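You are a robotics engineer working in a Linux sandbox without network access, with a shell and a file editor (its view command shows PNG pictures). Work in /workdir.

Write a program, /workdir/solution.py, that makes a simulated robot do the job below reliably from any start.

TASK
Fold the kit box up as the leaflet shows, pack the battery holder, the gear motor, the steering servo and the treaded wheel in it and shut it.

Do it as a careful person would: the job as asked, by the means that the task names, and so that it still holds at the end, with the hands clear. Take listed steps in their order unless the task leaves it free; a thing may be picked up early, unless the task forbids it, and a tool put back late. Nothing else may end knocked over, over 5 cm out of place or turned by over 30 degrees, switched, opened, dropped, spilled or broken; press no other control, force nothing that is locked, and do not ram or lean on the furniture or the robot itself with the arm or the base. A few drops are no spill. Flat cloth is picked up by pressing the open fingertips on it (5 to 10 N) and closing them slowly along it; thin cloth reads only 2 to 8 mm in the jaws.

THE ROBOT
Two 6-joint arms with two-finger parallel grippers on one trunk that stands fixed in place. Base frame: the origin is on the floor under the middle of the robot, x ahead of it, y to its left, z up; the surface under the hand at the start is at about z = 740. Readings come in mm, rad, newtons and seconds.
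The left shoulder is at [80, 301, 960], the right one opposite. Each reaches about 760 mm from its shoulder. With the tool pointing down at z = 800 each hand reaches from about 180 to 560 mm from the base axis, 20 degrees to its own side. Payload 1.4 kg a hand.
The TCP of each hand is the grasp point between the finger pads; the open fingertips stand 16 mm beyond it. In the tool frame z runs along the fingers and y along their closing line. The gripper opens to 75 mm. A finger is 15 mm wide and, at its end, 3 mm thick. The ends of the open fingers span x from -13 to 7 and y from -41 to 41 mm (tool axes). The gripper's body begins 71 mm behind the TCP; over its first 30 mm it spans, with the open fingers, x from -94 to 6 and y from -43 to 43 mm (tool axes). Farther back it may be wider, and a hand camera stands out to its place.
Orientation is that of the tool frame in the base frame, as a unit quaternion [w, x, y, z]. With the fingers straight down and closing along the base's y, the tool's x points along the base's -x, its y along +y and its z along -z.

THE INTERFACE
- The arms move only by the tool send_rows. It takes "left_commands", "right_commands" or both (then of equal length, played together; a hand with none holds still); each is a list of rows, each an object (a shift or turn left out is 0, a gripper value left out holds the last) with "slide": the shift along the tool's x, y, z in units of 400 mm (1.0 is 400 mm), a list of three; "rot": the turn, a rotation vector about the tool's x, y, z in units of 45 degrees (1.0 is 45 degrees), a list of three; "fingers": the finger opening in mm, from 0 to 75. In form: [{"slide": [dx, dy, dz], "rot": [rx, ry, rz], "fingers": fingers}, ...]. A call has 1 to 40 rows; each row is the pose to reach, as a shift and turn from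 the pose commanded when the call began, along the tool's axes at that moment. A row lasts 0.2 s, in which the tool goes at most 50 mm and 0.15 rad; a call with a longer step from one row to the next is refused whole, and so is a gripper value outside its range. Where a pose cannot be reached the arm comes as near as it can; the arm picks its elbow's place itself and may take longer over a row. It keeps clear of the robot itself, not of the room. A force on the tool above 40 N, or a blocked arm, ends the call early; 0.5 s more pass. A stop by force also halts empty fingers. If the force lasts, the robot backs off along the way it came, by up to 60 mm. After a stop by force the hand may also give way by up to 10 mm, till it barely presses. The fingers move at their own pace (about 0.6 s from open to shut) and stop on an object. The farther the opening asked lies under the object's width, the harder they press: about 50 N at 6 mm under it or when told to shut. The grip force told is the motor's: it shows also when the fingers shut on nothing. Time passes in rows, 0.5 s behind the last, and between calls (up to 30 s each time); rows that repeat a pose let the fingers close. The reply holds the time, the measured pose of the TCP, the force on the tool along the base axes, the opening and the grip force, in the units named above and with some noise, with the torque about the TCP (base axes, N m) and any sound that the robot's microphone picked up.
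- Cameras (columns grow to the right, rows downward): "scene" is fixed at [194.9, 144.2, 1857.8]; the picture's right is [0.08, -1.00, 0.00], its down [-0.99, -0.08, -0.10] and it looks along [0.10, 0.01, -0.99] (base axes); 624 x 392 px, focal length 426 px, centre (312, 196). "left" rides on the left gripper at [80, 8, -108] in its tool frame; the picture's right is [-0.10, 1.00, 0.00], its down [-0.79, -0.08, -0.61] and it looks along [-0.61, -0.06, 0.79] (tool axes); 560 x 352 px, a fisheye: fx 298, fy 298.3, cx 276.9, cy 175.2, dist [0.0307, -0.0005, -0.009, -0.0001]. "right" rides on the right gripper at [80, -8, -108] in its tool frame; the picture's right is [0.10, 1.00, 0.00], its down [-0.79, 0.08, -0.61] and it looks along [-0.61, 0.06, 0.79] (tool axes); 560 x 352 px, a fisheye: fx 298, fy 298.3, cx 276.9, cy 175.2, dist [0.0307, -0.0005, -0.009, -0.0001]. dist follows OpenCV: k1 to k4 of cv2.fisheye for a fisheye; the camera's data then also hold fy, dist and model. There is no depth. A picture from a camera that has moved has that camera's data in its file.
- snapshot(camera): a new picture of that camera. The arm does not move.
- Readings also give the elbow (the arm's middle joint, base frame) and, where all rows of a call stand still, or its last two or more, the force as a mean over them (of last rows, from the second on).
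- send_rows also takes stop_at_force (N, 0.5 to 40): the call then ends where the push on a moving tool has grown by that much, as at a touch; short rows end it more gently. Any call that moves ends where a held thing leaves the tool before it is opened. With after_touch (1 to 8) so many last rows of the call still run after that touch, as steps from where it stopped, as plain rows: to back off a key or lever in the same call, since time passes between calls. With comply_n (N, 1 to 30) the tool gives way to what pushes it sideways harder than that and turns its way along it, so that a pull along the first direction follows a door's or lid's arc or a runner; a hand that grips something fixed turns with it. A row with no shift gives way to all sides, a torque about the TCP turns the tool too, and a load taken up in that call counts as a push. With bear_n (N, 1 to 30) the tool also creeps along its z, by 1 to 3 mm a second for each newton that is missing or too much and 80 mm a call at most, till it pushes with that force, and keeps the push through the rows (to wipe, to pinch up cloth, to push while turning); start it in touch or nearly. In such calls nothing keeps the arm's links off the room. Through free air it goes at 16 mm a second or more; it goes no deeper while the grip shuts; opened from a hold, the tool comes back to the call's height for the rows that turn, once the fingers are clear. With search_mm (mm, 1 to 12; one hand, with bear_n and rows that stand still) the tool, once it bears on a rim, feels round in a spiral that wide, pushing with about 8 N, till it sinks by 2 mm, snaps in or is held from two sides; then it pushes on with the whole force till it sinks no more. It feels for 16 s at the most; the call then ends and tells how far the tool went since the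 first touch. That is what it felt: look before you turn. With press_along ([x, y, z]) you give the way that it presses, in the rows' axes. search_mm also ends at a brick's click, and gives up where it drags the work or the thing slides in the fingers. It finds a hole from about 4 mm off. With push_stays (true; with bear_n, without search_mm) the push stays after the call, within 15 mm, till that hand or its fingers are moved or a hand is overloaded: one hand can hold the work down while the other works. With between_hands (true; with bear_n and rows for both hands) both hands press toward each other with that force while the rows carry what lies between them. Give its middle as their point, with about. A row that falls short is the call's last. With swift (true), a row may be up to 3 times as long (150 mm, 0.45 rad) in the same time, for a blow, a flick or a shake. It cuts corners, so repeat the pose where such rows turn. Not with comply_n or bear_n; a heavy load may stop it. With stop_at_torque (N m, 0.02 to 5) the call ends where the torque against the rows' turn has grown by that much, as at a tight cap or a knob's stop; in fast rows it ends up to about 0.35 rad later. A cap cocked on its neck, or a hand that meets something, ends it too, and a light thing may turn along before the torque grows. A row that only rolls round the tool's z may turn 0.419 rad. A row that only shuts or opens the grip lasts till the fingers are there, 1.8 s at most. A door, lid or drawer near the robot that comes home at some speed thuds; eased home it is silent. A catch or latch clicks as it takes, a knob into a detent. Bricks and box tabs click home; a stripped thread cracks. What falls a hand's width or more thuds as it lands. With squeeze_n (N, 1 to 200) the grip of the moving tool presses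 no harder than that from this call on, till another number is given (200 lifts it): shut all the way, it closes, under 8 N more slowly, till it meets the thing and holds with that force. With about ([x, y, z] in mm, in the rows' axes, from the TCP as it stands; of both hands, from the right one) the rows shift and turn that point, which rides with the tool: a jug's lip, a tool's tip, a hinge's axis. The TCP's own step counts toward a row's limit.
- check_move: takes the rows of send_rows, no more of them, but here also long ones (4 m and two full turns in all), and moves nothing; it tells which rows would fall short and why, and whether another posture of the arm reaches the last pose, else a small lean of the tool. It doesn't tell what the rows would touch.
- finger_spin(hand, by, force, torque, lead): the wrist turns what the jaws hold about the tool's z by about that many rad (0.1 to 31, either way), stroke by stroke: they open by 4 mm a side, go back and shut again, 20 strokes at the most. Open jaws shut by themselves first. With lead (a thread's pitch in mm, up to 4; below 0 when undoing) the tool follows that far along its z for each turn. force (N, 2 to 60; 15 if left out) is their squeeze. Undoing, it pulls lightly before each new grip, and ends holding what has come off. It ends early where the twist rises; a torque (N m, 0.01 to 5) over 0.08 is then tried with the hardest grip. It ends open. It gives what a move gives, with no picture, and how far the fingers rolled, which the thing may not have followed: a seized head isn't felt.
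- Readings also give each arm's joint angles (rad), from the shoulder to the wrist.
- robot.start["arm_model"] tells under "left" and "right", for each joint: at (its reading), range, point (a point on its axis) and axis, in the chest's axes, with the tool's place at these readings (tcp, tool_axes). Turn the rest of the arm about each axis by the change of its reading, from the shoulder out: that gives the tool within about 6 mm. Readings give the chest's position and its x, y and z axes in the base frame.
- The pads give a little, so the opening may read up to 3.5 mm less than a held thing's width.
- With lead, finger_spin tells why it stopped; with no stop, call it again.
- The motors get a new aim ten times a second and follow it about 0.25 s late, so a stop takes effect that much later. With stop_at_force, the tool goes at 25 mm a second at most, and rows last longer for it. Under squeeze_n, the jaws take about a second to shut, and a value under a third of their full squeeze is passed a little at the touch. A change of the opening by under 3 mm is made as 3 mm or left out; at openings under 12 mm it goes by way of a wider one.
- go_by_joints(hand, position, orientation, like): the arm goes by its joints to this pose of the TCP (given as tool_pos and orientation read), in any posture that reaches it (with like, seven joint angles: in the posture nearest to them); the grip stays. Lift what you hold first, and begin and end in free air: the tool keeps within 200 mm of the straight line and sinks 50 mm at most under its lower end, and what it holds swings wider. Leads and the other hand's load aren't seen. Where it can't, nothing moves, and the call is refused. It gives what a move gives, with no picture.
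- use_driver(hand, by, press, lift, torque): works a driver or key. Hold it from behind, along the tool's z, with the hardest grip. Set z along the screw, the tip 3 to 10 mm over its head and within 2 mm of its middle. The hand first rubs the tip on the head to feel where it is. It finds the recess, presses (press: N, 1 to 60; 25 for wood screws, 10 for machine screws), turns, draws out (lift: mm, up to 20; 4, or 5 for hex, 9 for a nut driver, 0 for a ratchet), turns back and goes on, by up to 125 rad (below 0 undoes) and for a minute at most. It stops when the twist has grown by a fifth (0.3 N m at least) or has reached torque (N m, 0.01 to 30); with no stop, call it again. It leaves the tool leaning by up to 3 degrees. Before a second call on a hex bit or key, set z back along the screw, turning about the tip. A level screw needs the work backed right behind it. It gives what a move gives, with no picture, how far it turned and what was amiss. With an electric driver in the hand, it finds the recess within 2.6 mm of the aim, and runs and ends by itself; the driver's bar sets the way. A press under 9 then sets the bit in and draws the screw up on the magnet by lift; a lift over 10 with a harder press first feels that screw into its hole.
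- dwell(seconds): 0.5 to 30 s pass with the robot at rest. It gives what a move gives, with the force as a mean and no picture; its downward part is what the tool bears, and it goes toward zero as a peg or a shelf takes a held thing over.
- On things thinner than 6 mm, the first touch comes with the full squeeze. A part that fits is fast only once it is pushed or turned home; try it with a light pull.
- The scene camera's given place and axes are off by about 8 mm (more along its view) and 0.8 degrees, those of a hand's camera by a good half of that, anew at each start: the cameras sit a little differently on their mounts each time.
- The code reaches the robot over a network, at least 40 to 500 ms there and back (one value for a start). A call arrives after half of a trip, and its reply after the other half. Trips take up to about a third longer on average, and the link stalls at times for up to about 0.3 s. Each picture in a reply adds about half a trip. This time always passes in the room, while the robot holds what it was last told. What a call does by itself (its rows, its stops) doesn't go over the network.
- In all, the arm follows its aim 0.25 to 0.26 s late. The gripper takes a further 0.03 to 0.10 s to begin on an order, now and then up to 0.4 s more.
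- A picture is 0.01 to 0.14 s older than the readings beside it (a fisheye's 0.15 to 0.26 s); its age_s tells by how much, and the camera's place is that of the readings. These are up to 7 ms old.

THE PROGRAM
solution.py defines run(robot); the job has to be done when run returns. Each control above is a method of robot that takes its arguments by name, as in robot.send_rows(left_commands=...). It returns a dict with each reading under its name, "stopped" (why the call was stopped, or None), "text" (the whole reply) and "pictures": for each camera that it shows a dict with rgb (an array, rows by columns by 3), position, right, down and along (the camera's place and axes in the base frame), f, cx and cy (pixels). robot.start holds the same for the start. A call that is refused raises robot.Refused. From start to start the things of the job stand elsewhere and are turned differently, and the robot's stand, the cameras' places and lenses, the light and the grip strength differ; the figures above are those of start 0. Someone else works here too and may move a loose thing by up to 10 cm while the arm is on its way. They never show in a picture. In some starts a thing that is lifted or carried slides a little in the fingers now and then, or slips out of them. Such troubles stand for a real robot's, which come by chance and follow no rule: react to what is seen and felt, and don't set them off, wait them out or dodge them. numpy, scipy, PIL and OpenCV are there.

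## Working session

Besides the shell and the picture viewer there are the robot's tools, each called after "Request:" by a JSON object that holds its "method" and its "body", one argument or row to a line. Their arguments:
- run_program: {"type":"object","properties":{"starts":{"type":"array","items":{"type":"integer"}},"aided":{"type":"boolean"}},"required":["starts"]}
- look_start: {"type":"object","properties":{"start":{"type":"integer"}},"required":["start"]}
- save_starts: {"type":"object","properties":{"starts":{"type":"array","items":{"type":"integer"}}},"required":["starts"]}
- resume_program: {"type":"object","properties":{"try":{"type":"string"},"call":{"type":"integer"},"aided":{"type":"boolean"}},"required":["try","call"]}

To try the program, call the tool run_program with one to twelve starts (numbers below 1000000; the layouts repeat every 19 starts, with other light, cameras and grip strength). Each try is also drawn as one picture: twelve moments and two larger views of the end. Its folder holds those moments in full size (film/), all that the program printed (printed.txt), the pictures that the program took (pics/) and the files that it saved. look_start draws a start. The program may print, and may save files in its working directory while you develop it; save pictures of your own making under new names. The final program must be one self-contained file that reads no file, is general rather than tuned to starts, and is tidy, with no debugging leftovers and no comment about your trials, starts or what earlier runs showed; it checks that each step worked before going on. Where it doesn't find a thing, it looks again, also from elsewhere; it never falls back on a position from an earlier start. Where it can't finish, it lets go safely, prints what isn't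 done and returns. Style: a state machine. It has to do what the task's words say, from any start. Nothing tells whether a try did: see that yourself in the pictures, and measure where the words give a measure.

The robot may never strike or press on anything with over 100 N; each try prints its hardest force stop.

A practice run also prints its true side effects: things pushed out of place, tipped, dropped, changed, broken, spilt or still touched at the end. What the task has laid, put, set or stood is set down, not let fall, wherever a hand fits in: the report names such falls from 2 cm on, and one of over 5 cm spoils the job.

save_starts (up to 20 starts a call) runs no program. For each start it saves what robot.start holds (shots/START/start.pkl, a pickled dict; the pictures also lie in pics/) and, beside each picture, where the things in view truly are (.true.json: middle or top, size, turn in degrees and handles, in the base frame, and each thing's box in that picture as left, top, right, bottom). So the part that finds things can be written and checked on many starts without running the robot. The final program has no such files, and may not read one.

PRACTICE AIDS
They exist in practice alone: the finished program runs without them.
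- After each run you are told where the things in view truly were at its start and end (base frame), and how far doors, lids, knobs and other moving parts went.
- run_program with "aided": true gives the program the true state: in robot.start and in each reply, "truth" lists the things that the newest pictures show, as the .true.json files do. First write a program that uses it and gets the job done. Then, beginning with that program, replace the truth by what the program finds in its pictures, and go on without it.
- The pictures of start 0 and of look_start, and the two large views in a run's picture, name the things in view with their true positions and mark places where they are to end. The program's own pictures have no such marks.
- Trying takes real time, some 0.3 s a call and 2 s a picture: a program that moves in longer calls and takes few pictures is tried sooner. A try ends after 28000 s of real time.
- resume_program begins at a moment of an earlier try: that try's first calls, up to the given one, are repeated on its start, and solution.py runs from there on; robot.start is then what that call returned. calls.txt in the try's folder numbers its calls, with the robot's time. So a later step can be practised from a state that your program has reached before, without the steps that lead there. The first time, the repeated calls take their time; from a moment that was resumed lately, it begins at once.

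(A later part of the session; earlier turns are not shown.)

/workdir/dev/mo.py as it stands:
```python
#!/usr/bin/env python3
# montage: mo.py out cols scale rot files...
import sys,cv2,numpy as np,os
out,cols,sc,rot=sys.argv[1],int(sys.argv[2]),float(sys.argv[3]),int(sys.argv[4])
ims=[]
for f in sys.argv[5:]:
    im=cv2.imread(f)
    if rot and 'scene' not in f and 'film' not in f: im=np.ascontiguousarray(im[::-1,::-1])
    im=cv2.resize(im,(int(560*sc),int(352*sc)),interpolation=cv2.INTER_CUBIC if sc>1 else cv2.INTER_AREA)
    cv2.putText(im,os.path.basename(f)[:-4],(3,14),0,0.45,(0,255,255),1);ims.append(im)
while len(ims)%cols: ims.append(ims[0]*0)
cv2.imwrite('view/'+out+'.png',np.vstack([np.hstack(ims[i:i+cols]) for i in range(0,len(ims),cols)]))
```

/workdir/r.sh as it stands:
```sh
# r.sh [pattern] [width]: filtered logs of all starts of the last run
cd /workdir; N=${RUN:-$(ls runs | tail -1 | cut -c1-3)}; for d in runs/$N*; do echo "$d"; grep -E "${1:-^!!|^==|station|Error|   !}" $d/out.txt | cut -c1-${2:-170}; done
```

Request:
{"method": "run_program", "body": {
  "starts": [20,31,33,34,35,21,23,32],
  "aided": true
}}

```text
start 20: the program ran to its end; ended at 307 s after 139 calls; force stops 0; side effects: none; picture: runs/102_start20/film.png
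truly, at the start (base frame, mm): kit box middle [306.0, -58.0, 741.0], turned 33.0 degrees; battery holder middle [518.0, -86.0, 749.0], turned -89.0 degrees; kit box inside top [305.0, -56.0, 743.0], turned 33.0 degrees; gear motor middle [324.0, 287.0, 749.0], turned 41.0 degrees; steering servo middle [413.0, 170.0, 749.0], turned 109.0 degrees; treaded wheel middle [225.0, -349.0, 749.0], turned 178.0 degrees; kit box right back ear middle [340.0, 91.0, 741.0], turned to 0.0 degrees (shut 90.0, open 0.0); kit box right lid wing middle [275.0, 172.0, 741.0], turned to 0.0 degrees (shut 90.0, open 0.0); kit box back wall middle [248.0, 30.0, 741.0], turned to -0.0 degrees (shut 90.0, open 0.0); kit box lid middle [192.0, 114.0, 741.0], turned to -0.0 degrees (shut 90.0, open 0.0); kit box left front ear middle [273.0, -208.0, 741.0], turned to -0.0 degrees (shut 90.0, open 0.0); kit box front wall middle [364.0, -146.0, 741.0], turned to -0.0 degrees (shut 90.0, open 0.0); kit box right side middle [398.0, 3.0, 741.0], turned to 0.0 degrees (shut 90.0, open 0.0); kit box left side middle [214.0, -119.0, 741.0], turned to 0.0 degrees (shut 90.0, open 0.0); kit box wall top middle [379.0, -169.0, 741.0], turned to -0.0 degrees (shut 90.0, open 0.0); kit box inner wall middle [394.0, -191.0, 741.0], turned to -0.0 degrees (shut 90.0, open 0.0)
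truly, at the end (base frame, mm): kit box middle [306.0, -57.0, 742.0], turned 33.0 degrees; battery holder middle [491.0, -400.0, 749.0], turned -14.0 degrees; kit box inside top [305.0, -56.0, 743.0], turned 33.0 degrees; gear motor middle [324.0, 287.0, 749.0], turned 41.0 degrees; steering servo middle [353.0, 384.0, 749.0], turned -164.0 degrees; treaded wheel middle [257.0, -401.0, 749.0], turned 119.0 degrees; kit box left front ear middle [273.0, -208.0, 742.0], turned to 0.0 degrees (shut 90.0, open 0.0); kit box right lid wing middle [274.0, 173.0, 742.0], turned to 0.0 degrees (shut 90.0, open 0.0); kit box lid flap middle [139.0, 195.0, 741.0], turned to 0.0 degrees (shut 90.0, open 0.0); kit box inner wall middle [394.0, -191.0, 742.0], turned to -0.0 degrees (shut 90.0, open 0.0); kit box wall top middle [379.0, -169.0, 742.0], turned to -0.0 degrees (shut 90.0, open 0.0); kit box left side middle [213.0, -118.0, 742.0], turned to 0.0 degrees (shut 90.0, open 0.0); kit box front wall middle [364.0, -146.0, 742.0], turned to 0.0 degrees (shut 90.0, open 0.0); kit box lid middle [192.0, 115.0, 741.0], turned to 0.0 degrees (shut 90.0, open 0.0); kit box right back ear middle [340.0, 91.0, 742.0], turned to 0.0 degrees (shut 90.0, open 0.0); kit box back wall middle [248.0, 31.0, 742.0], turned to -0.0 degrees (shut 90.0, open 0.0)
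truly, parts that move: kit box right back ear turns from 90 (shut) to 0 (open) degrees: 0 at the start, 0 to 0 on the way, 0 at the end; kit box right lid wing turns from 90 (shut) to 0 (open) degrees: 0 at the start, 0 to 0 on the way, 0 at the end; kit box back wall turns from 90 (shut) to 0 (open) degrees: -0 at the start, -0 to -0 on the way, -0 at the end; kit box lid turns from 90 (shut) to 0 (open) degrees: -0 at the start, -0 to -0 on the way, 0 at the end; kit box left front ear turns from 90 (shut) to 0 (open) degrees: -0 at the start, -0 to -0 on the way, 0 at the end; kit box front wall turns from 90 (shut) to 0 (open) degrees: -0 at the start, -0 to -0 on the way, 0 at the end; kit box right side turns from 90 (shut) to 0 (open) degrees: 0 at the start, 0 to 0 on the way, -0 at the end; kit box left side turns from 90 (shut) to 0 (open) degrees: 0 at the start, 0 to 0 on the way, 0 at the end

start 31: the program ran to its end; ended at 1134 s after 439 calls; force stops 0; side effects: none; picture: runs/102_start31/film.png
truly, at the start (base frame, mm): kit box middle [337.0, -42.0, 741.0], turned 18.0 degrees; battery holder middle [459.0, -412.0, 749.0], turned 19.0 degrees; kit box inside top [336.0, -41.0, 743.0], turned 18.0 degrees; gear motor middle [417.0, 288.0, 749.0], turned 4.0 degrees; steering servo middle [457.0, 182.0, 749.0], turned 153.0 degrees; treaded wheel middle [284.0, -417.0, 749.0], turned 36.0 degrees; kit box back wall middle [304.0, 58.0, 741.0], turned to -0.0 degrees (shut 90.0, open 0.0); kit box lid middle [273.0, 154.0, 741.0], turned to -0.0 degrees (shut 90.0, open 0.0); kit box right back ear middle [409.0, 92.0, 741.0], turned to 0.0 degrees (shut 90.0, open 0.0); kit box right lid wing middle [368.0, 188.0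, 741.0], turned to 0.0 degrees (shut 90.0, open 0.0); kit box left back ear middle [199.0, 24.0, 741.0], turned to 0.0 degrees (shut 90.0, open 0.0); kit box left lid wing middle [176.0, 126.0, 741.0], turned to 0.0 degrees (shut 90.0, open 0.0); kit box left front ear middle [265.0, -179.0, 741.0], turned to -0.0 degrees (shut 90.0, open 0.0); kit box inner wall middle [386.0, -194.0, 741.0], turned to 0.0 degrees (shut 90.0, open 0.0); kit box lid flap middle [243.0, 245.0, 741.0], turned to 0.0 degrees (shut 90.0, open 0.0); kit box wall top middle [378.0, -169.0, 741.0], turned to -0.0 degrees (shut 90.0, open 0.0)
truly, at the end (base frame, mm): kit box inside top [392.0, -110.0, 743.0], turned 2.0 degrees; steering servo middle [353.0, -76.0, 752.0], turned -178.0 degrees; kit box wall top middle [395.0, -190.0, 790.0], turned to 79.6 degrees (shut 90.0, open 0.0); kit box front wall middle [395.0, -193.0, 766.0], turned to 89.5 degrees (shut 90.0, open 0.0); kit box lid flap middle [394.0, -181.0, 763.0], turned to 84.8 degrees (shut 90.0, open 0.0); kit box left side middle [305.0, -115.0, 766.0], turned to 89.7 degrees (shut 90.0, open 0.0); kit box left lid wing middle [313.0, -110.0, 768.0], turned to 102.0 degrees (shut 90.0, open 0.0); kit box lid middle [391.0, -104.0, 786.0], turned to 94.9 degrees (shut 90.0, open 0.0); kit box right side middle [478.0, -108.0, 766.0], turned to 89.7 degrees (shut 90.0, open 0.0); kit box back wall middle [388.0, -29.0, 766.0], turned to 87.6 degrees (shut 90.0, open 0.0)
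truly, parts that move: kit box back wall turns from 90 (shut) to 0 (open) degrees: -0 at the start, -5 to 90.6 on the way, 87.6 at the end; kit box lid turns from 90 (shut) to 0 (open) degrees: -0 at the start, -0.5 to 94.9 on the way, 94.9 at the end; kit box right back ear turns from 90 (shut) to 0 (open) degrees: 0 at the start, -45.6 to 158.3 on the way, 89.8 at the end; kit box right lid wing turns from 90 (shut) to 0 (open) degrees: 0 at the start, 0 to 172 on the way, 101.9 at the end; kit box left back ear turns from 90 (shut) to 0 (open) degrees: 0 at the start, -55.5 to 164.2 on the way, 89.7 at the end; kit box left lid wing turns from 90 (shut) to 0 (open) degrees: 0 at the start, 0 to 172 on the way, 102 at the end; kit box left front ear turns from 90 (shut) to 0 (open) degrees: -0 at the start, -55.1 to 167.1 on the way, 89.6 at the end; kit box inner wall turns from 90 (shut) to 0 (open) degrees: 0 at the start, -0.1 to 114.9 on the way, 99.5 at the end
The box is folded, packed and shut.

start 33: the program ran to its end; ended at 1284 s after 457 calls; force stops 0; side effects: none; picture: runs/102_start33/film.png
truly, at the start (base frame, mm): kit box middle [403.0, -221.0, 741.0], turned -10.0 degrees; battery holder middle [546.0, -496.0, 749.0], turned -58.0 degrees; kit box inside top [403.0, -219.0, 743.0], turned -10.0 degrees; gear motor middle [461.0, 276.0, 749.0], turned 38.0 degrees; steering servo middle [556.0, 225.0, 749.0], turned -118.0 degrees; treaded wheel middle [383.0, -488.0, 749.0], turned 47.0 degrees; kit box front wall middle [385.0, -325.0, 741.0], turned to -0.0 degrees (shut 90.0, open 0.0); kit box wall top middle [380.0, -352.0, 741.0], turned to -0.0 degrees (shut 90.0, open 0.0); kit box inner wall middle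 [376.0, -379.0, 741.0], turned to 0.0 degrees (shut 90.0, open 0.0); kit box left front ear middle [276.0, -308.0, 741.0], turned to -0.0 degrees (shut 90.0, open 0.0); kit box left side middle [294.0, -202.0, 741.0], turned to 0.0 degrees (shut 90.0, open 0.0); kit box right front ear middle [494.0, -346.0, 741.0], turned to -0.0 degrees (shut 90.0, open 0.0); kit box right side middle [512.0, -240.0, 741.0], turned to 0.0 degrees (shut 90.0, open 0.0); kit box back wall middle [421.0, -117.0, 741.0], turned to -0.0 degrees (shut 90.0, open 0.0); kit box left back ear middle [312.0, -99.0, 741.0], turned to 0.0 degrees (shut 90.0, open 0.0); kit box right back ear middle [530.0, -136.0, 741.0], turned to 0.0 degrees (shut 90.0, open 0.0)
truly, at the end (base frame, mm): kit box middle [382.0, -106.0, 741.0], turned 6.0 degrees; kit box inside top [382.0, -104.0, 743.0], turned 6.0 degrees; steering servo middle [339.0, -72.0, 752.0], turned -173.0 degrees; kit box wall top middle [391.0, -184.0, 790.0], turned to 80.3 degrees (shut 90.0, open 0.0); kit box front wall middle [391.0, -187.0, 766.0], turned to 89.5 degrees (shut 90.0, open 0.0); kit box inner wall middle [390.0, -180.0, 767.0], turned to 98.9 degrees (shut 90.0, open 0.0); kit box lid flap middle [390.0, -176.0, 763.0], turned to 84.7 degrees (shut 90.0, open 0.0); kit box left side middle [296.0, -115.0, 766.0], turned to 89.7 degrees (shut 90.0, open 0.0); kit box left lid wing middle [304.0, -110.0, 768.0], turned to 101.9 degrees (shut 90.0, open 0.0); kit box lid middle [381.0, -99.0, 786.0], turned to 94.9 degrees (shut 90.0, open 0.0); kit box right side middle [468.0, -96.0, 766.0], turned to 89.7 degrees (shut 90.0, open 0.0); kit box back wall middle [373.0, -24.0, 766.0], turned to 87.6 degrees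 (shut 90.0, open 0.0)
truly, parts that move: kit box front wall turns from 90 (shut) to 0 (open) degrees: -0 at the start, -0.1 to 90.7 on the way, 89.5 at the end; kit box wall top turns from 90 (shut) to 0 (open) degrees: -0 at the start, -0 to 100.7 on the way, 80.3 at the end; kit box inner wall turns from 90 (shut) to 0 (open) degrees: 0 at the start, -0.1 to 112.9 on the way, 98.9 at the end; kit box left front ear turns from 90 (shut) to 0 (open) degrees: -0 at the start, -68.1 to 166 on the way, 89.6 at the end; kit box left side turns from 90 (shut) to 0 (open) degrees: 0 at the start, 0 to 157.9 on the way, 89.7 at the end; kit box right front ear turns from 90 (shut) to 0 (open) degrees: -0 at the start, -19.9 to 164.4 on the way, 89.9 at the end; kit box right side turns from 90 (shut) to 0 (open) degrees: 0 at the start, 0 to 134.3 on the way, 89.7 at the end; kit box back wall turns from 90 (shut) to 0 (open) degrees: -0 at the start, -4.9 to 90.6 on the way, 87.6 at the end
The box is folded, packed and shut.

start 34: the program ran to its end; ended at 280 s after 138 calls; force stops 0; side effects: none; picture: runs/102_start34/film.png
truly, at the start (base frame, mm): kit box middle [433.0, -92.0, 741.0], turned 1.0 degrees; battery holder middle [367.0, -353.0, 749.0], turned 80.0 degrees; kit box inside top [433.0, -90.0, 743.0], turned 1.0 degrees; gear motor middle [383.0, 347.0, 749.0], turned 145.0 degrees; steering servo middle [647.0, 94.0, 749.0], turned 30.0 degrees; treaded wheel middle [714.0, -365.0, 749.0], turned 68.0 degrees; kit box left back ear middle [321.0, 12.0, 741.0], turned to 0.0 degrees (shut 90.0, open 0.0); kit box left front ear middle [324.0, -201.0, 741.0], turned to -0.0 degrees (shut 90.0, open 0.0); kit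 box left lid wing middle [329.0, 116.0, 741.0], turned to 0.0 degrees (shut 90.0, open 0.0); kit box wall top middle [435.0, -225.0, 741.0], turned to -0.0 degrees (shut 90.0, open 0.0); kit box inner wall middle [436.0, -252.0, 741.0], turned to 0.0 degrees (shut 90.0, open 0.0); kit box front wall middle [435.0, -197.0, 741.0], turned to -0.0 degrees (shut 90.0, open 0.0); kit box left side middle [322.0, -94.0, 741.0], turned to 0.0 degrees (shut 90.0, open 0.0); kit box back wall middle [431.0, 14.0, 741.0], turned to -0.0 degrees (shut 90.0, open 0.0); kit box lid middle [429.0, 115.0, 741.0], turned to 0.0 degrees (shut 90.0, open 0.0); kit box lid flap middle [428.0, 210.0, 741.0], turned to 0.0 degrees (shut 90.0, open 0.0)
truly, at the end (base frame, mm): kit box middle [433.0, -92.0, 741.0], turned 1.0 degrees; battery holder middle [469.0, -417.0, 749.0], turned -18.0 degrees; kit box inside top [433.0, -90.0, 743.0], turned 1.0 degrees; gear motor middle [374.0, 370.0, 749.0], turned 153.0 degrees; steering servo middle [539.0, -355.0, 749.0], turned -5.0 degrees; treaded wheel middle [714.0, -365.0, 749.0], turned 68.0 degrees; kit box right front ear middle [545.0, -197.0, 741.0], turned to -0.0 degrees (shut 90.0, open 0.0); kit box inner wall middle [436.0, -252.0, 741.0], turned to 0.0 degrees (shut 90.0, open 0.0); kit box wall top middle [435.0, -225.0, 741.0], turned to -0.0 degrees (shut 90.0, open 0.0); kit box front wall middle [435.0, -197.0, 741.0], turned to -0.0 degrees (shut 90.0, open 0.0); kit box right side middle [544.0, -90.0, 741.0], turned to 0.0 degrees (shut 90.0, open 0.0); kit box lid flap middle [428.0, 210.0, 741.0], turned to 0.0 degrees (shut 90.0, open 0.0); kit box left lid wing middle [329.0, 116.0, 741.0], turned to 0.0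 degrees (shut 90.0, open 0.0); kit box leaflet middle [853.0, -53.0, 873.0], turned -90.0 degrees; kit box lid middle [429.0, 115.0, 741.0], turned to 0.0 degrees (shut 90.0, open 0.0); kit box left front ear middle [324.0, -201.0, 741.0], turned to -0.0 degrees (shut 90.0, open 0.0)
truly, parts that move: kit box left back ear turns from 90 (shut) to 0 (open) degrees: 0 at the start, 0 to 0 on the way, 0 at the end; kit box left front ear turns from 90 (shut) to 0 (open) degrees: -0 at the start, -0 to -0 on the way, -0 at the end; kit box left lid wing turns from 90 (shut) to 0 (open) degrees: 0 at the start, 0 to 0 on the way, 0 at the end; kit box wall top turns from 90 (shut) to 0 (open) degrees: -0 at the start, -0 to -0 on the way, -0 at the end; kit box inner wall turns from 90 (shut) to 0 (open) degrees: 0 at the start, 0 to 0 on the way, 0 at the end; kit box front wall turns from 90 (shut) to 0 (open) degrees: -0 at the start, -0 to -0 on the way, -0 at the end; kit box left side turns from 90 (shut) to 0 (open) degrees: 0 at the start, 0 to 0 on the way, 0 at the end; kit box back wall turns from 90 (shut) to 0 (open) degrees: -0 at the start, -0 to -0 on the way, -0 at the end

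start 35: the program ran to its end; ended at 1227 s after 498 calls; force stops 0; side effects: none; picture: runs/102_start35/film.png
truly, at the start (base frame, mm): kit box middle [412.0, -56.0, 741.0], turned -3.0 degrees; battery holder middle [567.0, -41.0, 751.0], turned -25.0 degrees; kit box inside top [412.0, -55.0, 743.0], turned -3.0 degrees; gear motor middle [350.0, 334.0, 749.0], turned -133.0 degrees; steering servo middle [577.0, 83.0, 749.0], turned 57.0 degrees; treaded wheel middle [495.0, -430.0, 749.0], turned 10.0 degrees; kit box left back ear middle [308.0, 55.0, 741.0], turned to 0.0 degrees (shut 90.0, open 0.0); kit box left lid wing middle [324.0, 159.0, 741.0], turned to 0.0 degrees (shut 90.0, open 0.0); kit box back wall middle [418.0, 49.0, 741.0], turned to 0.0 degrees (shut 90.0, open 0.0); kit box left front ear middle [295.0, -157.0, 741.0], turned to -0.0 degrees (shut 90.0, open 0.0); kit box lid middle [424.0, 150.0, 741.0], turned to -0.0 degrees (shut 90.0, open 0.0); kit box left side middle [301.0, -50.0, 741.0], turned to 0.0 degrees (shut 90.0, open 0.0); kit box front wall middle [405.0, -162.0, 742.0], turned to -0.0 degrees (shut 90.0, open 0.0); kit box wall top middle [404.0, -189.0, 742.0], turned to -0.0 degrees (shut 90.0, open 0.0); kit box inner wall middle [402.0, -216.0, 742.0], turned to -0.0 degrees (shut 90.0, open 0.0); kit box lid flap middle [430.0, 245.0, 741.0], turned to 0.0 degrees (shut 90.0, open 0.0)
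truly, at the end (base frame, mm): kit box inside top [393.0, -111.0, 743.0], turned 3.0 degrees; kit box wall top middle [397.0, -191.0, 790.0], turned to 79.8 degrees (shut 90.0, open 0.0); kit box front wall middle [397.0, -195.0, 766.0], turned to 89.5 degrees (shut 90.0, open 0.0); kit box inner wall middle [397.0, -188.0, 767.0], turned to 99.3 degrees (shut 90.0, open 0.0); kit box lid flap middle [397.0, -183.0, 763.0], turned to 84.8 degrees (shut 90.0, open 0.0); kit box left side middle [307.0, -117.0, 766.0], turned to 89.7 degrees (shut 90.0, open 0.0); kit box left lid wing middle [315.0, -112.0, 768.0], turned to 101.6 degrees (shut 90.0, open 0.0); kit box lid middle [393.0, -106.0, 786.0], turned to 94.9 degrees (shut 90.0, open 0.0); kit box right side middle [480.0, -109.0, 766.0], turned to 89.7 degrees (shut 90.0, open 0.0); kit box back wall middle [390.0, -31.0, 766.0], turned to 87.6 degrees (shut 90.0, open 0.0)
truly, parts that move: kit box left back ear turns from 90 (shut) to 0 (open) degrees: 0 at the start, -45.6 to 164.1 on the way, 89.8 at the end; kit box left lid wing turns from 90 (shut) to 0 (open) degrees: 0 at the start, 0 to 172 on the way, 101.6 at the end; kit box back wall turns from 90 (shut) to 0 (open) degrees: 0 at the start, -4 to 90.6 on the way, 87.6 at the end; kit box left front ear turns from 90 (shut) to 0 (open) degrees: -0 at the start, -45.2 to 166.1 on the way, 89.6 at the end; kit box lid turns from 90 (shut) to 0 (open) degrees: -0 at the start, -0.7 to 94.9 on the way, 94.9 at the end; kit box left side turns from 90 (shut) to 0 (open) degrees: 0 at the start, 0 to 153.4 on the way, 89.7 at the end; kit box front wall turns from 90 (shut) to 0 (open) degrees: -0 at the start, -0.1 to 90.8 on the way, 89.5 at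 the end; kit box wall top turns from 90 (shut) to 0 (open) degrees: -0 at the start, -0 to 102.4 on the way, 79.8 at the end
The box is folded, packed and shut.

start 21: the program ran to its end; ended at 1189 s after 437 calls; force stops 0; side effects: none; picture: runs/102_start21/film.png
truly, at the start (base frame, mm): kit box middle [323.0, -131.0, 741.0], turned -7.0 degrees; battery holder middle [563.0, -464.0, 749.0], turned 145.0 degrees; kit box inside top [323.0, -130.0, 743.0], turned -7.0 degrees; gear motor middle [315.0, 368.0, 749.0], turned 47.0 degrees; steering servo middle [460.0, 205.0, 749.0], turned 104.0 degrees; treaded wheel middle [378.0, -428.0, 749.0], turned 46.0 degrees; kit box front wall middle [310.0, -236.0, 741.0], turned to -0.0 degrees (shut 90.0, open 0.0); kit box wall top middle [307.0, -263.0, 741.0], turned to -0.0 degrees (shut 90.0, open 0.0); kit box inner wall middle [303.0, -290.0, 741.0], turned to 0.0 degrees (shut 90.0, open 0.0); kit box left front ear middle [200.0, -225.0, 741.0], turned to -0.0 degrees (shut 90.0, open 0.0); kit box right front ear middle [420.0, -251.0, 741.0], turned to -0.0 degrees (shut 90.0, open 0.0); kit box left side middle [213.0, -118.0, 741.0], turned to 0.0 degrees (shut 90.0, open 0.0); kit box right side middle [433.0, -145.0, 741.0], turned to 0.0 degrees (shut 90.0, open 0.0); kit box lid flap middle [359.0, 169.0, 741.0], turned to 0.0 degrees (shut 90.0, open 0.0); kit box back wall middle [335.0, -26.0, 741.0], turned to -0.0 degrees (shut 90.0, open 0.0); kit box left back ear middle [226.0, -13.0, 741.0], turned to 0.0 degrees (shut 90.0, open 0.0)
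truly, at the end (base frame, mm): kit box inside top [384.0, -118.0, 743.0], turned 3.0 degrees; steering servo middle [342.0, -82.0, 752.0], turned -175.0 degrees; kit box wall top middle [388.0, -198.0, 790.0], turned to 79.9 degrees (shut 90.0, open 0.0); kit box front wall middle [388.0, -201.0, 766.0], turned to 89.5 degrees (shut 90.0, open 0.0); kit box lid flap middle [387.0, -190.0, 763.0], turned to 84.8 degrees (shut 90.0, open 0.0); kit box left side middle [297.0, -124.0, 766.0], turned to 89.7 degrees (shut 90.0, open 0.0); kit box left lid wing middle [305.0, -119.0, 768.0], turned to 102.0 degrees (shut 90.0, open 0.0); kit box lid middle [383.0, -113.0, 786.0], turned to 94.9 degrees (shut 90.0, open 0.0); kit box right side middle [470.0, -115.0, 766.0], turned to 89.7 degrees (shut 90.0, open 0.0); kit box back wall middle [379.0, -37.0, 766.0], turned to 87.6 degrees (shut 90.0, open 0.0)
truly, parts that move: kit box front wall turns from 90 (shut) to 0 (open) degrees: -0 at the start, -0.1 to 90.8 on the way, 89.5 at the end; kit box wall top turns from 90 (shut) to 0 (open) degrees: -0 at the start, -0 to 101.4 on the way, 79.9 at the end; kit box inner wall turns from 90 (shut) to 0 (open) degrees: 0 at the start, -0.1 to 114.7 on the way, 99.2 at the end; kit box left front ear turns from 90 (shut) to 0 (open) degrees: -0 at the start, -40.8 to 165.6 on the way, 89.6 at the end; kit box right front ear turns from 90 (shut) to 0 (open) degrees: -0 at the start, -61.3 to 164.2 on the way, 89.6 at the end; kit box left side turns from 90 (shut) to 0 (open) degrees: 0 at the start, 0 to 152.1 on the way, 89.7 at the end; kit box right side turns from 90 (shut) to 0 (open) degrees: 0 at the start, 0 to 155.6 on the way, 89.7 at the end; kit box lid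 flap turns from 90 (shut) to 0 (open) degrees: 0 at the start, 0 to 110.5 on the way, 84.8 at the end
The box is folded, packed and shut.

start 23: the program ran to its end; ended at 1268 s after 469 calls; force stops 1, the hardest at 43 N; side effects: none; picture: runs/102_start23/film.png
truly, at the start (base frame, mm): kit box middle [373.0, -151.0, 741.0], turned -11.0 degrees; battery holder middle [637.0, -412.0, 749.0], turned 123.0 degrees; kit box inside top [373.0, -150.0, 743.0], turned -11.0 degrees; gear motor middle [601.0, -103.0, 749.0], turned 98.0 degrees; steering servo middle [600.0, 260.0, 749.0], turned 34.0 degrees; treaded wheel middle [394.0, -480.0, 749.0], turned -176.0 degrees; kit box inner wall middle [342.0, -308.0, 741.0], turned to 0.0 degrees (shut 90.0, open 0.0); kit box wall top middle [347.0, -282.0, 741.0], turned to -0.0 degrees (shut 90.0, open 0.0); kit box front wall middle [352.0, -255.0, 741.0], turned to -0.0 degrees (shut 90.0, open 0.0); kit box left front ear middle [244.0, -235.0, 741.0], turned to -0.0 degrees (shut 90.0, open 0.0); kit box right front ear middle [461.0, -278.0, 741.0], turned to -0.0 degrees (shut 90.0, open 0.0); kit box left side middle [264.0, -130.0, 741.0], turned to 0.0 degrees (shut 90.0, open 0.0); kit box right side middle [481.0, -172.0, 741.0], turned to 0.0 degrees (shut 90.0, open 0.0); kit box lid flap middle [431.0, 145.0, 741.0], turned to 0.0 degrees (shut 90.0, open 0.0); kit box back wall middle [393.0, -47.0, 741.0], turned to -0.0 degrees (shut 90.0, open 0.0); kit box left back ear middle [285.0, -27.0, 741.0], turned to 0.0 degrees (shut 90.0, open 0.0)
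truly, at the end (base frame, mm): kit box inside top [395.0, -109.0, 743.0], turned 1.0 degrees; steering servo middle [353.0, -73.0, 752.0], turned 2.0 degrees; kit box wall top middle [397.0, -189.0, 789.0], turned to 93.7 degrees (shut 90.0, open 0.0); kit box front wall middle [397.0, -192.0, 766.0], turned to 89.4 degrees (shut 90.0, open 0.0); kit box lid flap middle [396.0, -181.0, 763.0], turned to 84.7 degrees (shut 90.0, open 0.0); kit box left side middle [308.0, -112.0, 766.0], turned to 89.7 degrees (shut 90.0, open 0.0); kit box left lid wing middle [317.0, -108.0, 768.0], turned to 102.1 degrees (shut 90.0, open 0.0); kit box lid middle [395.0, -103.0, 786.0], turned to 94.9 degrees (shut 90.0, open 0.0); kit box right side middle [481.0, -108.0, 766.0], turned to 89.7 degrees (shut 90.0, open 0.0); kit box back wall middle [393.0, -28.0, 766.0], turned to 87.6 degrees (shut 90.0, open 0.0)
truly, parts that move: kit box inner wall turns from 90 (shut) to 0 (open) degrees: 0 at the start, 0 to 114.3 on the way, 85.5 at the end; kit box wall top turns from 90 (shut) to 0 (open) degrees: -0 at the start, -0 to 97.9 on the way, 93.7 at the end; kit box front wall turns from 90 (shut) to 0 (open) degrees: -0 at the start, -0.1 to 90.8 on the way, 89.4 at the end; kit box left front ear turns from 90 (shut) to 0 (open) degrees: -0 at the start, -64.5 to 165.5 on the way, 89.6 at the end; kit box right front ear turns from 90 (shut) to 0 (open) degrees: -0 at the start, -42.1 to 160.9 on the way, 89.6 at the end; kit box left side turns from 90 (shut) to 0 (open) degrees: 0 at the start, 0 to 156.7 on the way, 89.7 at the end; kit box right side turns from 90 (shut) to 0 (open) degrees: 0 at the start, 0 to 152.5 on the way, 89.7 at the end; kit box lid flap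 turns from 90 (shut) to 0 (open) degrees: 0 at the start, 0 to 124.2 on the way, 84.7 at the end
The box is folded, packed and shut.

start 32: the program ran to its end; ended at 1219 s after 461 calls; force stops 0; side effects: none; picture: runs/102_start32/film.png
truly, at the start (base frame, mm): kit box middle [306.0, -70.0, 741.0], turned 5.0 degrees; battery holder middle [505.0, -280.0, 749.0], turned 95.0 degrees; kit box inside top [306.0, -68.0, 743.0], turned 5.0 degrees; gear motor middle [423.0, 422.0, 749.0], turned 116.0 degrees; steering servo middle [307.0, 381.0, 749.0], turned 22.0 degrees; treaded wheel middle [506.0, -183.0, 749.0], turned -101.0 degrees; kit box lid middle [289.0, 136.0, 741.0], turned to 0.0 degrees (shut 90.0, open 0.0); kit box back wall middle [298.0, 35.0, 741.0], turned to -0.0 degrees (shut 90.0, open 0.0); kit box right lid wing middle [389.0, 147.0, 741.0], turned to 0.0 degrees (shut 90.0, open 0.0); kit box lid flap middle [281.0, 231.0, 741.0], turned to 0.0 degrees (shut 90.0, open 0.0); kit box left lid wing middle [189.0, 130.0, 741.0], turned to 0.0 degrees (shut 90.0, open 0.0); kit box right back ear middle [408.0, 44.0, 741.0], turned to 0.0 degrees (shut 90.0, open 0.0); kit box left back ear middle [188.0, 26.0, 741.0], turned to 0.0 degrees (shut 90.0, open 0.0); kit box right side middle [417.0, -61.0, 741.0], turned to 0.0 degrees (shut 90.0, open 0.0); kit box left side middle [196.0, -79.0, 741.0], turned to 0.0 degrees (shut 90.0, open 0.0); kit box inner wall middle [320.0, -230.0, 741.0], turned to 0.0 degrees (shut 90.0, open 0.0)
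truly, at the end (base frame, mm): kit box middle [388.0, -107.0, 741.0], turned 4.0 degrees; kit box inside top [388.0, -105.0, 743.0], turned 4.0 degrees; steering servo middle [348.0, -67.0, 752.0], turned 3.0 degrees; kit box wall top middle [393.0, -185.0, 790.0], turned to 80.8 degrees (shut 90.0, open 0.0); kit box front wall middle [393.0, -188.0, 766.0], turned to 89.5 degrees (shut 90.0, open 0.0); kit box inner wall middle [393.0, -181.0, 767.0], turned to 98.3 degrees (shut 90.0, open 0.0); kit box lid flap middle [392.0, -177.0, 763.0], turned to 84.7 degrees (shut 90.0, open 0.0); kit box left side middle [301.0, -112.0, 766.0], turned to 89.7 degrees (shut 90.0, open 0.0); kit box left lid wing middle [309.0, -107.0, 768.0], turned to 101.9 degrees (shut 90.0, open 0.0); kit box lid middle [387.0, -100.0, 786.0], turned to 94.9 degrees (shut 90.0, open 0.0); kit box right side middle [474.0, -101.0, 766.0], turned to 89.7 degrees (shut 90.0, open 0.0); kit box back wall middle [382.0, -24.0, 766.0], turned to 87.6 degrees (shut 90.0, open 0.0)
truly, parts that move: kit box lid turns from 90 (shut) to 0 (open) degrees: 0 at the start, -0.8 to 94.9 on the way, 94.9 at the end; kit box back wall turns from 90 (shut) to 0 (open) degrees: -0 at the start, -5.3 to 90.6 on the way, 87.6 at the end; kit box right lid wing turns from 90 (shut) to 0 (open) degrees: 0 at the start, 0 to 172 on the way, 101.9 at the end; kit box lid flap turns from 90 (shut) to 0 (open) degrees: 0 at the start, 0 to 113.7 on the way, 84.7 at the end; kit box left lid wing turns from 90 (shut) to 0 (open) degrees: 0 at the start, 0 to 172 on the way, 101.9 at the end; kit box right back ear turns from 90 (shut) to 0 (open) degrees: 0 at the start, -48.7 to 160.1 on the way, 89.8 at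 the end; kit box left back ear turns from 90 (shut) to 0 (open) degrees: 0 at the start, -66.8 to 163.9 on the way, 89.8 at the end; kit box right side turns from 90 (shut) to 0 (open) degrees: 0 at the start, 0 to 151.9 on the way, 89.7 at the end
The box is folded, packed and shut.
```

```bash
cd /workdir; sh r.sh "^!!|== END|Error" 190
```

```text
runs/102_start20
!! TROUBLE fold_sides a move was cut short ['bring_to_station', 'drag', 'dplay', 'play'] 
!! TROUBLE fold_sides the left hand cannot slide the box there ['bring_to_station', 'drag', 'hold'] 
!! TROUBLE fold_sides the left hand cannot slide the box there ['bring_to_station', 'drag', 'hold'] 
!! TROUBLE fold_sides the left hand cannot slide the box there ['bring_to_station', 'drag', 'hold'] 
runs/102_start21
== END 0 left flap=85 back=88 lid=95
runs/102_start23
!! TROUBLE fold_wings a move was cut short ['bring_to_station', 'drag', 'dplay', 'play'] 
== END 0 left flap=85 back=88 lid=95
runs/102_start31
== END 0 left back=88 lid=95 flap=85
runs/102_start32
== END 0 left lid=95 back=88 flap=85
runs/102_start33
!! TROUBLE fold_sides a move was cut short ['fold_sides', 'crease_in_stages', 'bend', 'go'] 
== END 0 left back=88 flap=85 lid=95
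runs/102_start34
!! TROUBLE fold_sides a move was cut short ['bring_to_station', 'lay_aside', 'move_part', 'put_down'] 
!! TROUBLE fold_sides the steering servo is not held well ['bring_to_station', 'lay_aside', 'move_part', 'pick_up'] 
!! TROUBLE fold_sides the treaded wheel cannot be moved to a better place ['bring_to_station', 'lay_aside'] 
!! TROUBLE fold_sides the treaded wheel cannot be moved to a better place ['bring_to_station', 'lay_aside'] 
runs/102_start35
!! TROUBLE fold_sides the fingers do not get round the battery holder ['bring_to_station', 'lay_aside', 'move_part', 'pick_up'] 
!! TROUBLE shut the lid does not stay shut ['shut', 'check'] 
== END 0 left back=88 lid=95 flap=85
```

```bash
cd /workdir
grep -E "^!!" -B7 runs/102_start20/out.txt | head -8 | cut -c1-170; grep -E "^!!" -B9 runs/102_start34/out.txt | grep -vE "^L| pin | park " | head -16 | cut -c1-150; cat src/45_place.py
```

```text
L58 l drag 95/0.74/433 d2,-1,0 r0,0,0 boxerr-1,-2,0
#59 r drag -30,-35,73 e2,1,0 r0,0,-0 F1,0,0 o73 
L60 r drag 196/0.90/-7 d-1,-1,-0 r0,0,0 boxerr-1,-2,0
   ! send_rows ["left hand out of reach, approached as far as the arm can: row 5 (row 5: the arm would meet the robot's body; short by 6.0 mm and 0.017 rad)"]
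#62 pin l e0,-1,-1 cmd-q 2,21,14,-8,26,4 > 3,20,14,-9,27,4 cmd-aim 3,24,11,-8,26,4 elbow 130,130
#62 l drag 0,149,2 e0,0,0 r0,0,0 F0,0,-1 o0/44 
#62 r drag -27,-35,9 e0,0,0 r0,0,0 F1,0,-10 o0/44 
!! TROUBLE fold_sides a move was cut short ['bring_to_station', 'drag', 'dplay', 'play'] 
#34 l pick_up -41,439,36 e-1,0,-1 r0,0,-0 F1,0,0 o46 
   part gear motor 380,344 moved -1,0,0 0 94 left (0, 0)
#36 l pick_up -42,439,36 e0,0,-1 r0,0,0 F0,-1,1 o46 
#37 l pick_up -42,439,10 e1,0,1 r0,0,-0 F0,0,-1 o46 
#38 l pick_up -42,439,10 e0,0,-0 r0,0,-0 F0,-1,-2 o21/28 
   ! send_rows ['stopped in row 7 (left hand): the held thing left the tool
*41 l put_down -61,463,39 e0,0,0 r0,0,0 F0,0,-0 o0/32 motor=374,370,749,153,0
!! TROUBLE fold_sides a move was cut short ['bring_to_station', 'lay_aside', 'move_part', 'put_down'] 
--
station 386,-170,3 4
#66 l still_there 186,174,84 e0,1,3 r0,0,0 F1,0,-1 o74 
   part steering servo 650,87 moved 3,-5,0 0 69 left (345, 45)
*68 l pick_up 223,177,40 e1,0,3 r0,0,-0 F0,0,-0 o69 servo=639,15,750,31,0
*69 l pick_up 223,177,14 e-2,1,-1 r0,1,-0 F0,1,-1 o69 servo=637,-4,749,31,0
#70 l pick_up 223,177,14 e-1,0,-3 r0,0,-0 F0,0,-0 o0/39 
!! TROUBLE fold_sides the steering servo is not held well ['bring_to_station', 'lay_aside', 'move_part', 'pick_up'] 
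# ---------------------------------------------------------------- placing the box

def hold_down(arm, at, turn, press, bias=NOTHING, fingers=OPEN):
    """Sets the open fingers on flat card and leaves them pressing on it."""
    arm.point = FINGERTIPS
    arm.travel(vec(*at, 14), turn, fingers).settle(4).touch_down(11).to(push=bias - press * UP).go()


def lift_off(arm):
    arm.to().by(70 * UP).go()


def drag(rig, goal):
    """Presses the shut fingers of both hands on flat card and slides the box to a place (x, y, yaw)."""
    box = rig.box
    swing = (goal[2] - box.yaw) * box.mirror
    shift = box.from_world(vec(*goal[:2], box.origin[2])) + rot(UP * swing) @ MIDDLE - MIDDLE

    def way(spot, share):
        return rot(UP * swing * share) @ (vec(*spot, 3) - MIDDLE) + MIDDLE + shift * share

    def hold(arm, spots):
        for tilt, spot in product((0, 20, 35), spots):
            outward = (way(spot, .5) - box.from_world(arm.chain.points[0])) * [1, 1, 0]
            turn = rot(np.cross(outward, UP) / norm(outward) * tilt) @ facing(0)
            if all(arm.reaches(way(spot, share) + UP * z, turn) for share, z in product((0, .5, 1.1), (0, 75))):
                return spot, turn
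        raise NoWay('the %s hand cannot slide the box there' % arm.name)

    rear, fore = rig.rear, rig.fore
    holds = {rear: hold(rear, product((0, 60, -60), (260, 200, 150))), fore: hold(fore, product((-30, -60, 10), (-35, 20)))}
    for arm, (spot, turn) in holds.items():
        arm.travel(way(spot, 0) + 70 * UP, turn, fingers=OPEN)
        rig.look(arm)
    for arm, (spot, turn) in holds.items():
        arm.to(way(spot, 0) + 12 * UP, fingers=0).by(-12 * UP, step=6).to(push=-10 * UP)
    rig.play()
    for share in steps(0, 1, 14 / (norm(shift) + abs(swing) * 3.5)):
        for arm, (spot, turn) in holds.items():
            speed = (way(spot, share) - way(spot, share - .01)) * 100
            ahead = speed / max(norm(speed), 15)
            arm.to(way(spot, share) + 9 * ahead, push=4.3 * ahead - 10 * UP)
        for arm in holds:
            arm.wait(len(arm.other.rows) - len(arm.rows))
    for arm in holds:
        arm.wait(2).to(push=-8 * UP).to().by(70 * UP).wait(1, fingers=OPEN)
    rig.play()
    box.origin[:2], box.yaw = goal[:2], goal[2]
    rig.stirred(12, 3)
    rig.look(fore)
```

```bash
cd /workdir && sed -n '/^def find_station/,$p' src/47_plan.py; grep -E "^!!" -B4 runs/102_start23/out.txt | grep -v " pin " | cut -c1-150 | head -4;  grep -E "^!! TROUBLE shut" -B1 runs/102_start35/out.txt | cut -c1-170 | head -1
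```

```text
def find_station(rig, works, best):
    """Rehearses as many of the works as have room together, with the box as near to the best place as may be."""
    box = rig.box
    best = vec(best[0], best[1] * box.mirror, best[2] if box.mirror > 0 else 180 - best[2])
    offsets = np.array(list(product(range(-60, 61, 12), range(-60, 81, 20), range(-18, 19, 6))))
    places = [place for place in best + offsets[np.argsort(apart(offsets, 0))]
              if rig.table.support(box.moved(place).to_world(block(-60, 60, -130, 280))).min() > 8
              and rig.table.room(box.moved(place).rim).min() > 10]
    trials = [(box.place, 1)] * bool(apart(box.place, best) < 35) + [(at, c) for c in (2, 1) for at in places[:70]]
    for chosen, (place, caution) in product((works, works[:1]), trials):
        if rehearsal := rehearse(rig, place, chosen, caution):
            return rehearsal, chosen
    raise NoWay('there is no room to work on the box')


def bring_to_station(rig, coming):
    """Clears the parts out of the way of the coming steps and slides the box to where the next ones have room."""
    box, plans = rig.box, []
    for station, group in groupby((step for step in coming if step.station), lambda step: step.station):
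        plans.append(find_station(plans[-1][0] if plans else rig, [step.work for step in group], station))
    area, goal, works = np.max([rehearsal.area for rehearsal, _ in plans], 0), plans[0][0].box.place, plans[0][1]
    say('station', ints(goal), len(works))
    for kind in KINDS:
        rig.check(kind.name in rig.parts, 'the %s is not to be seen' % kind.name)
        part = rig.parts[kind.name]
        if distance_to(area, top_of(kind, part)).min() < 8 or not any(grips(rig, kind, part, True)):
            lay_aside(rig, kind, area)
    lag = vec(0, 0, 3)
    for tries in range(7):
        if apart(goal, box.place) < 18 + 4 * tries and rehearse(rig, box.place, works, 1 - tries / 6):
            return
        way = (goal - box.place) * min(1, 190 / (apart(goal, box.place) + 1))
        aim = box.place + way + np.clip(way, -lag, lag)
        drag(rig, aim)
        lag = np.minimum(abs(aim - box.place), [20, 20, 6])
    raise Trouble('the box does not slide to its place')


*241 l drag -3,261,9 e0,0,0 r0,0,0 F0,0,-0 o0/44 inner=85 top=94
#241 r drag -46,-78,59 e0,0,0 r0,0,0 F1,-2,-2 o0 
!! TROUBLE fold_wings a move was cut short ['bring_to_station', 'drag', 'dplay', 'play'] 
L472 r inspect 299/0.91/-211 d-3,1,1 r0,0,0 boxerr-1,4,-0 flap 55~3(85) lid 77~2(95)
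```

```bash
cd /workdir && python3 dev/mo.py b 2 .8 0 runs/102_start35/look472r.png $(ls runs/102_start32/look*r.png | tail -1); sed -n '/^class Rehearsal/,/^def find_station/p' src/47_plan.py | head -60
```

```text
class Rehearsal(Rig):
    """A copy of the rig on which every move simply comes true. It shows whether work has room with the box at a place."""

    def __init__(self, rig, place, caution):
        shared = {id(rig): self, id(rig.robot): None, id(rig.table): rig.table}
        self.__dict__ = deepcopy(rig.__dict__, shared)
        self.area = np.max([rig.box.moved(at).footprint for at in np.linspace(rig.box.place, place, 12)], 0)
        *self.box.origin[:2], self.box.yaw = place
        for arm in self.arms:
            arm.point = FINGERTIPS
            rest = arm.solve(*lookout(arm, *LOOKOUTS[0]))
            arm.halt(rest, rest)
            arm.sag = np.zeros(6)
        self.caution = caution

    def play(self):
        """Marks the area of the table where the hands come low."""
        for arm in self.arms:
            for row in arm.rows:
                balls = arm.true_balls(row.aim, row.fingers)
                for i in np.flatnonzero(balls[:, 2] - RADII < TABLE_HEIGHT + 26):
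                    cv2.circle(self.area, cells(balls[i]).round().astype(int).tolist(), round(RADII[i] / CELL), 1, -1)
            arm.sent, arm.rows = arm.last, []
            arm.q, arm.opening = arm.sent.aim, arm.sent.fingers

    def look(self, arm, *guesses):
        self.play()

    def check(self, holds, failure):
        pass


def rehearse(rig, place, works, caution):
    """The rig as it would be after these works with the box at this place, or None if they have no room."""
    with suppress(NoWay):
        rehearsal = Rehearsal(rig, place, caution)
        for work in works:
            work(rehearsal)
        return rehearsal


def apart(place, other):
    return norm((place - other) * [1, 1, 3])


def find_station(rig, works, best):
```

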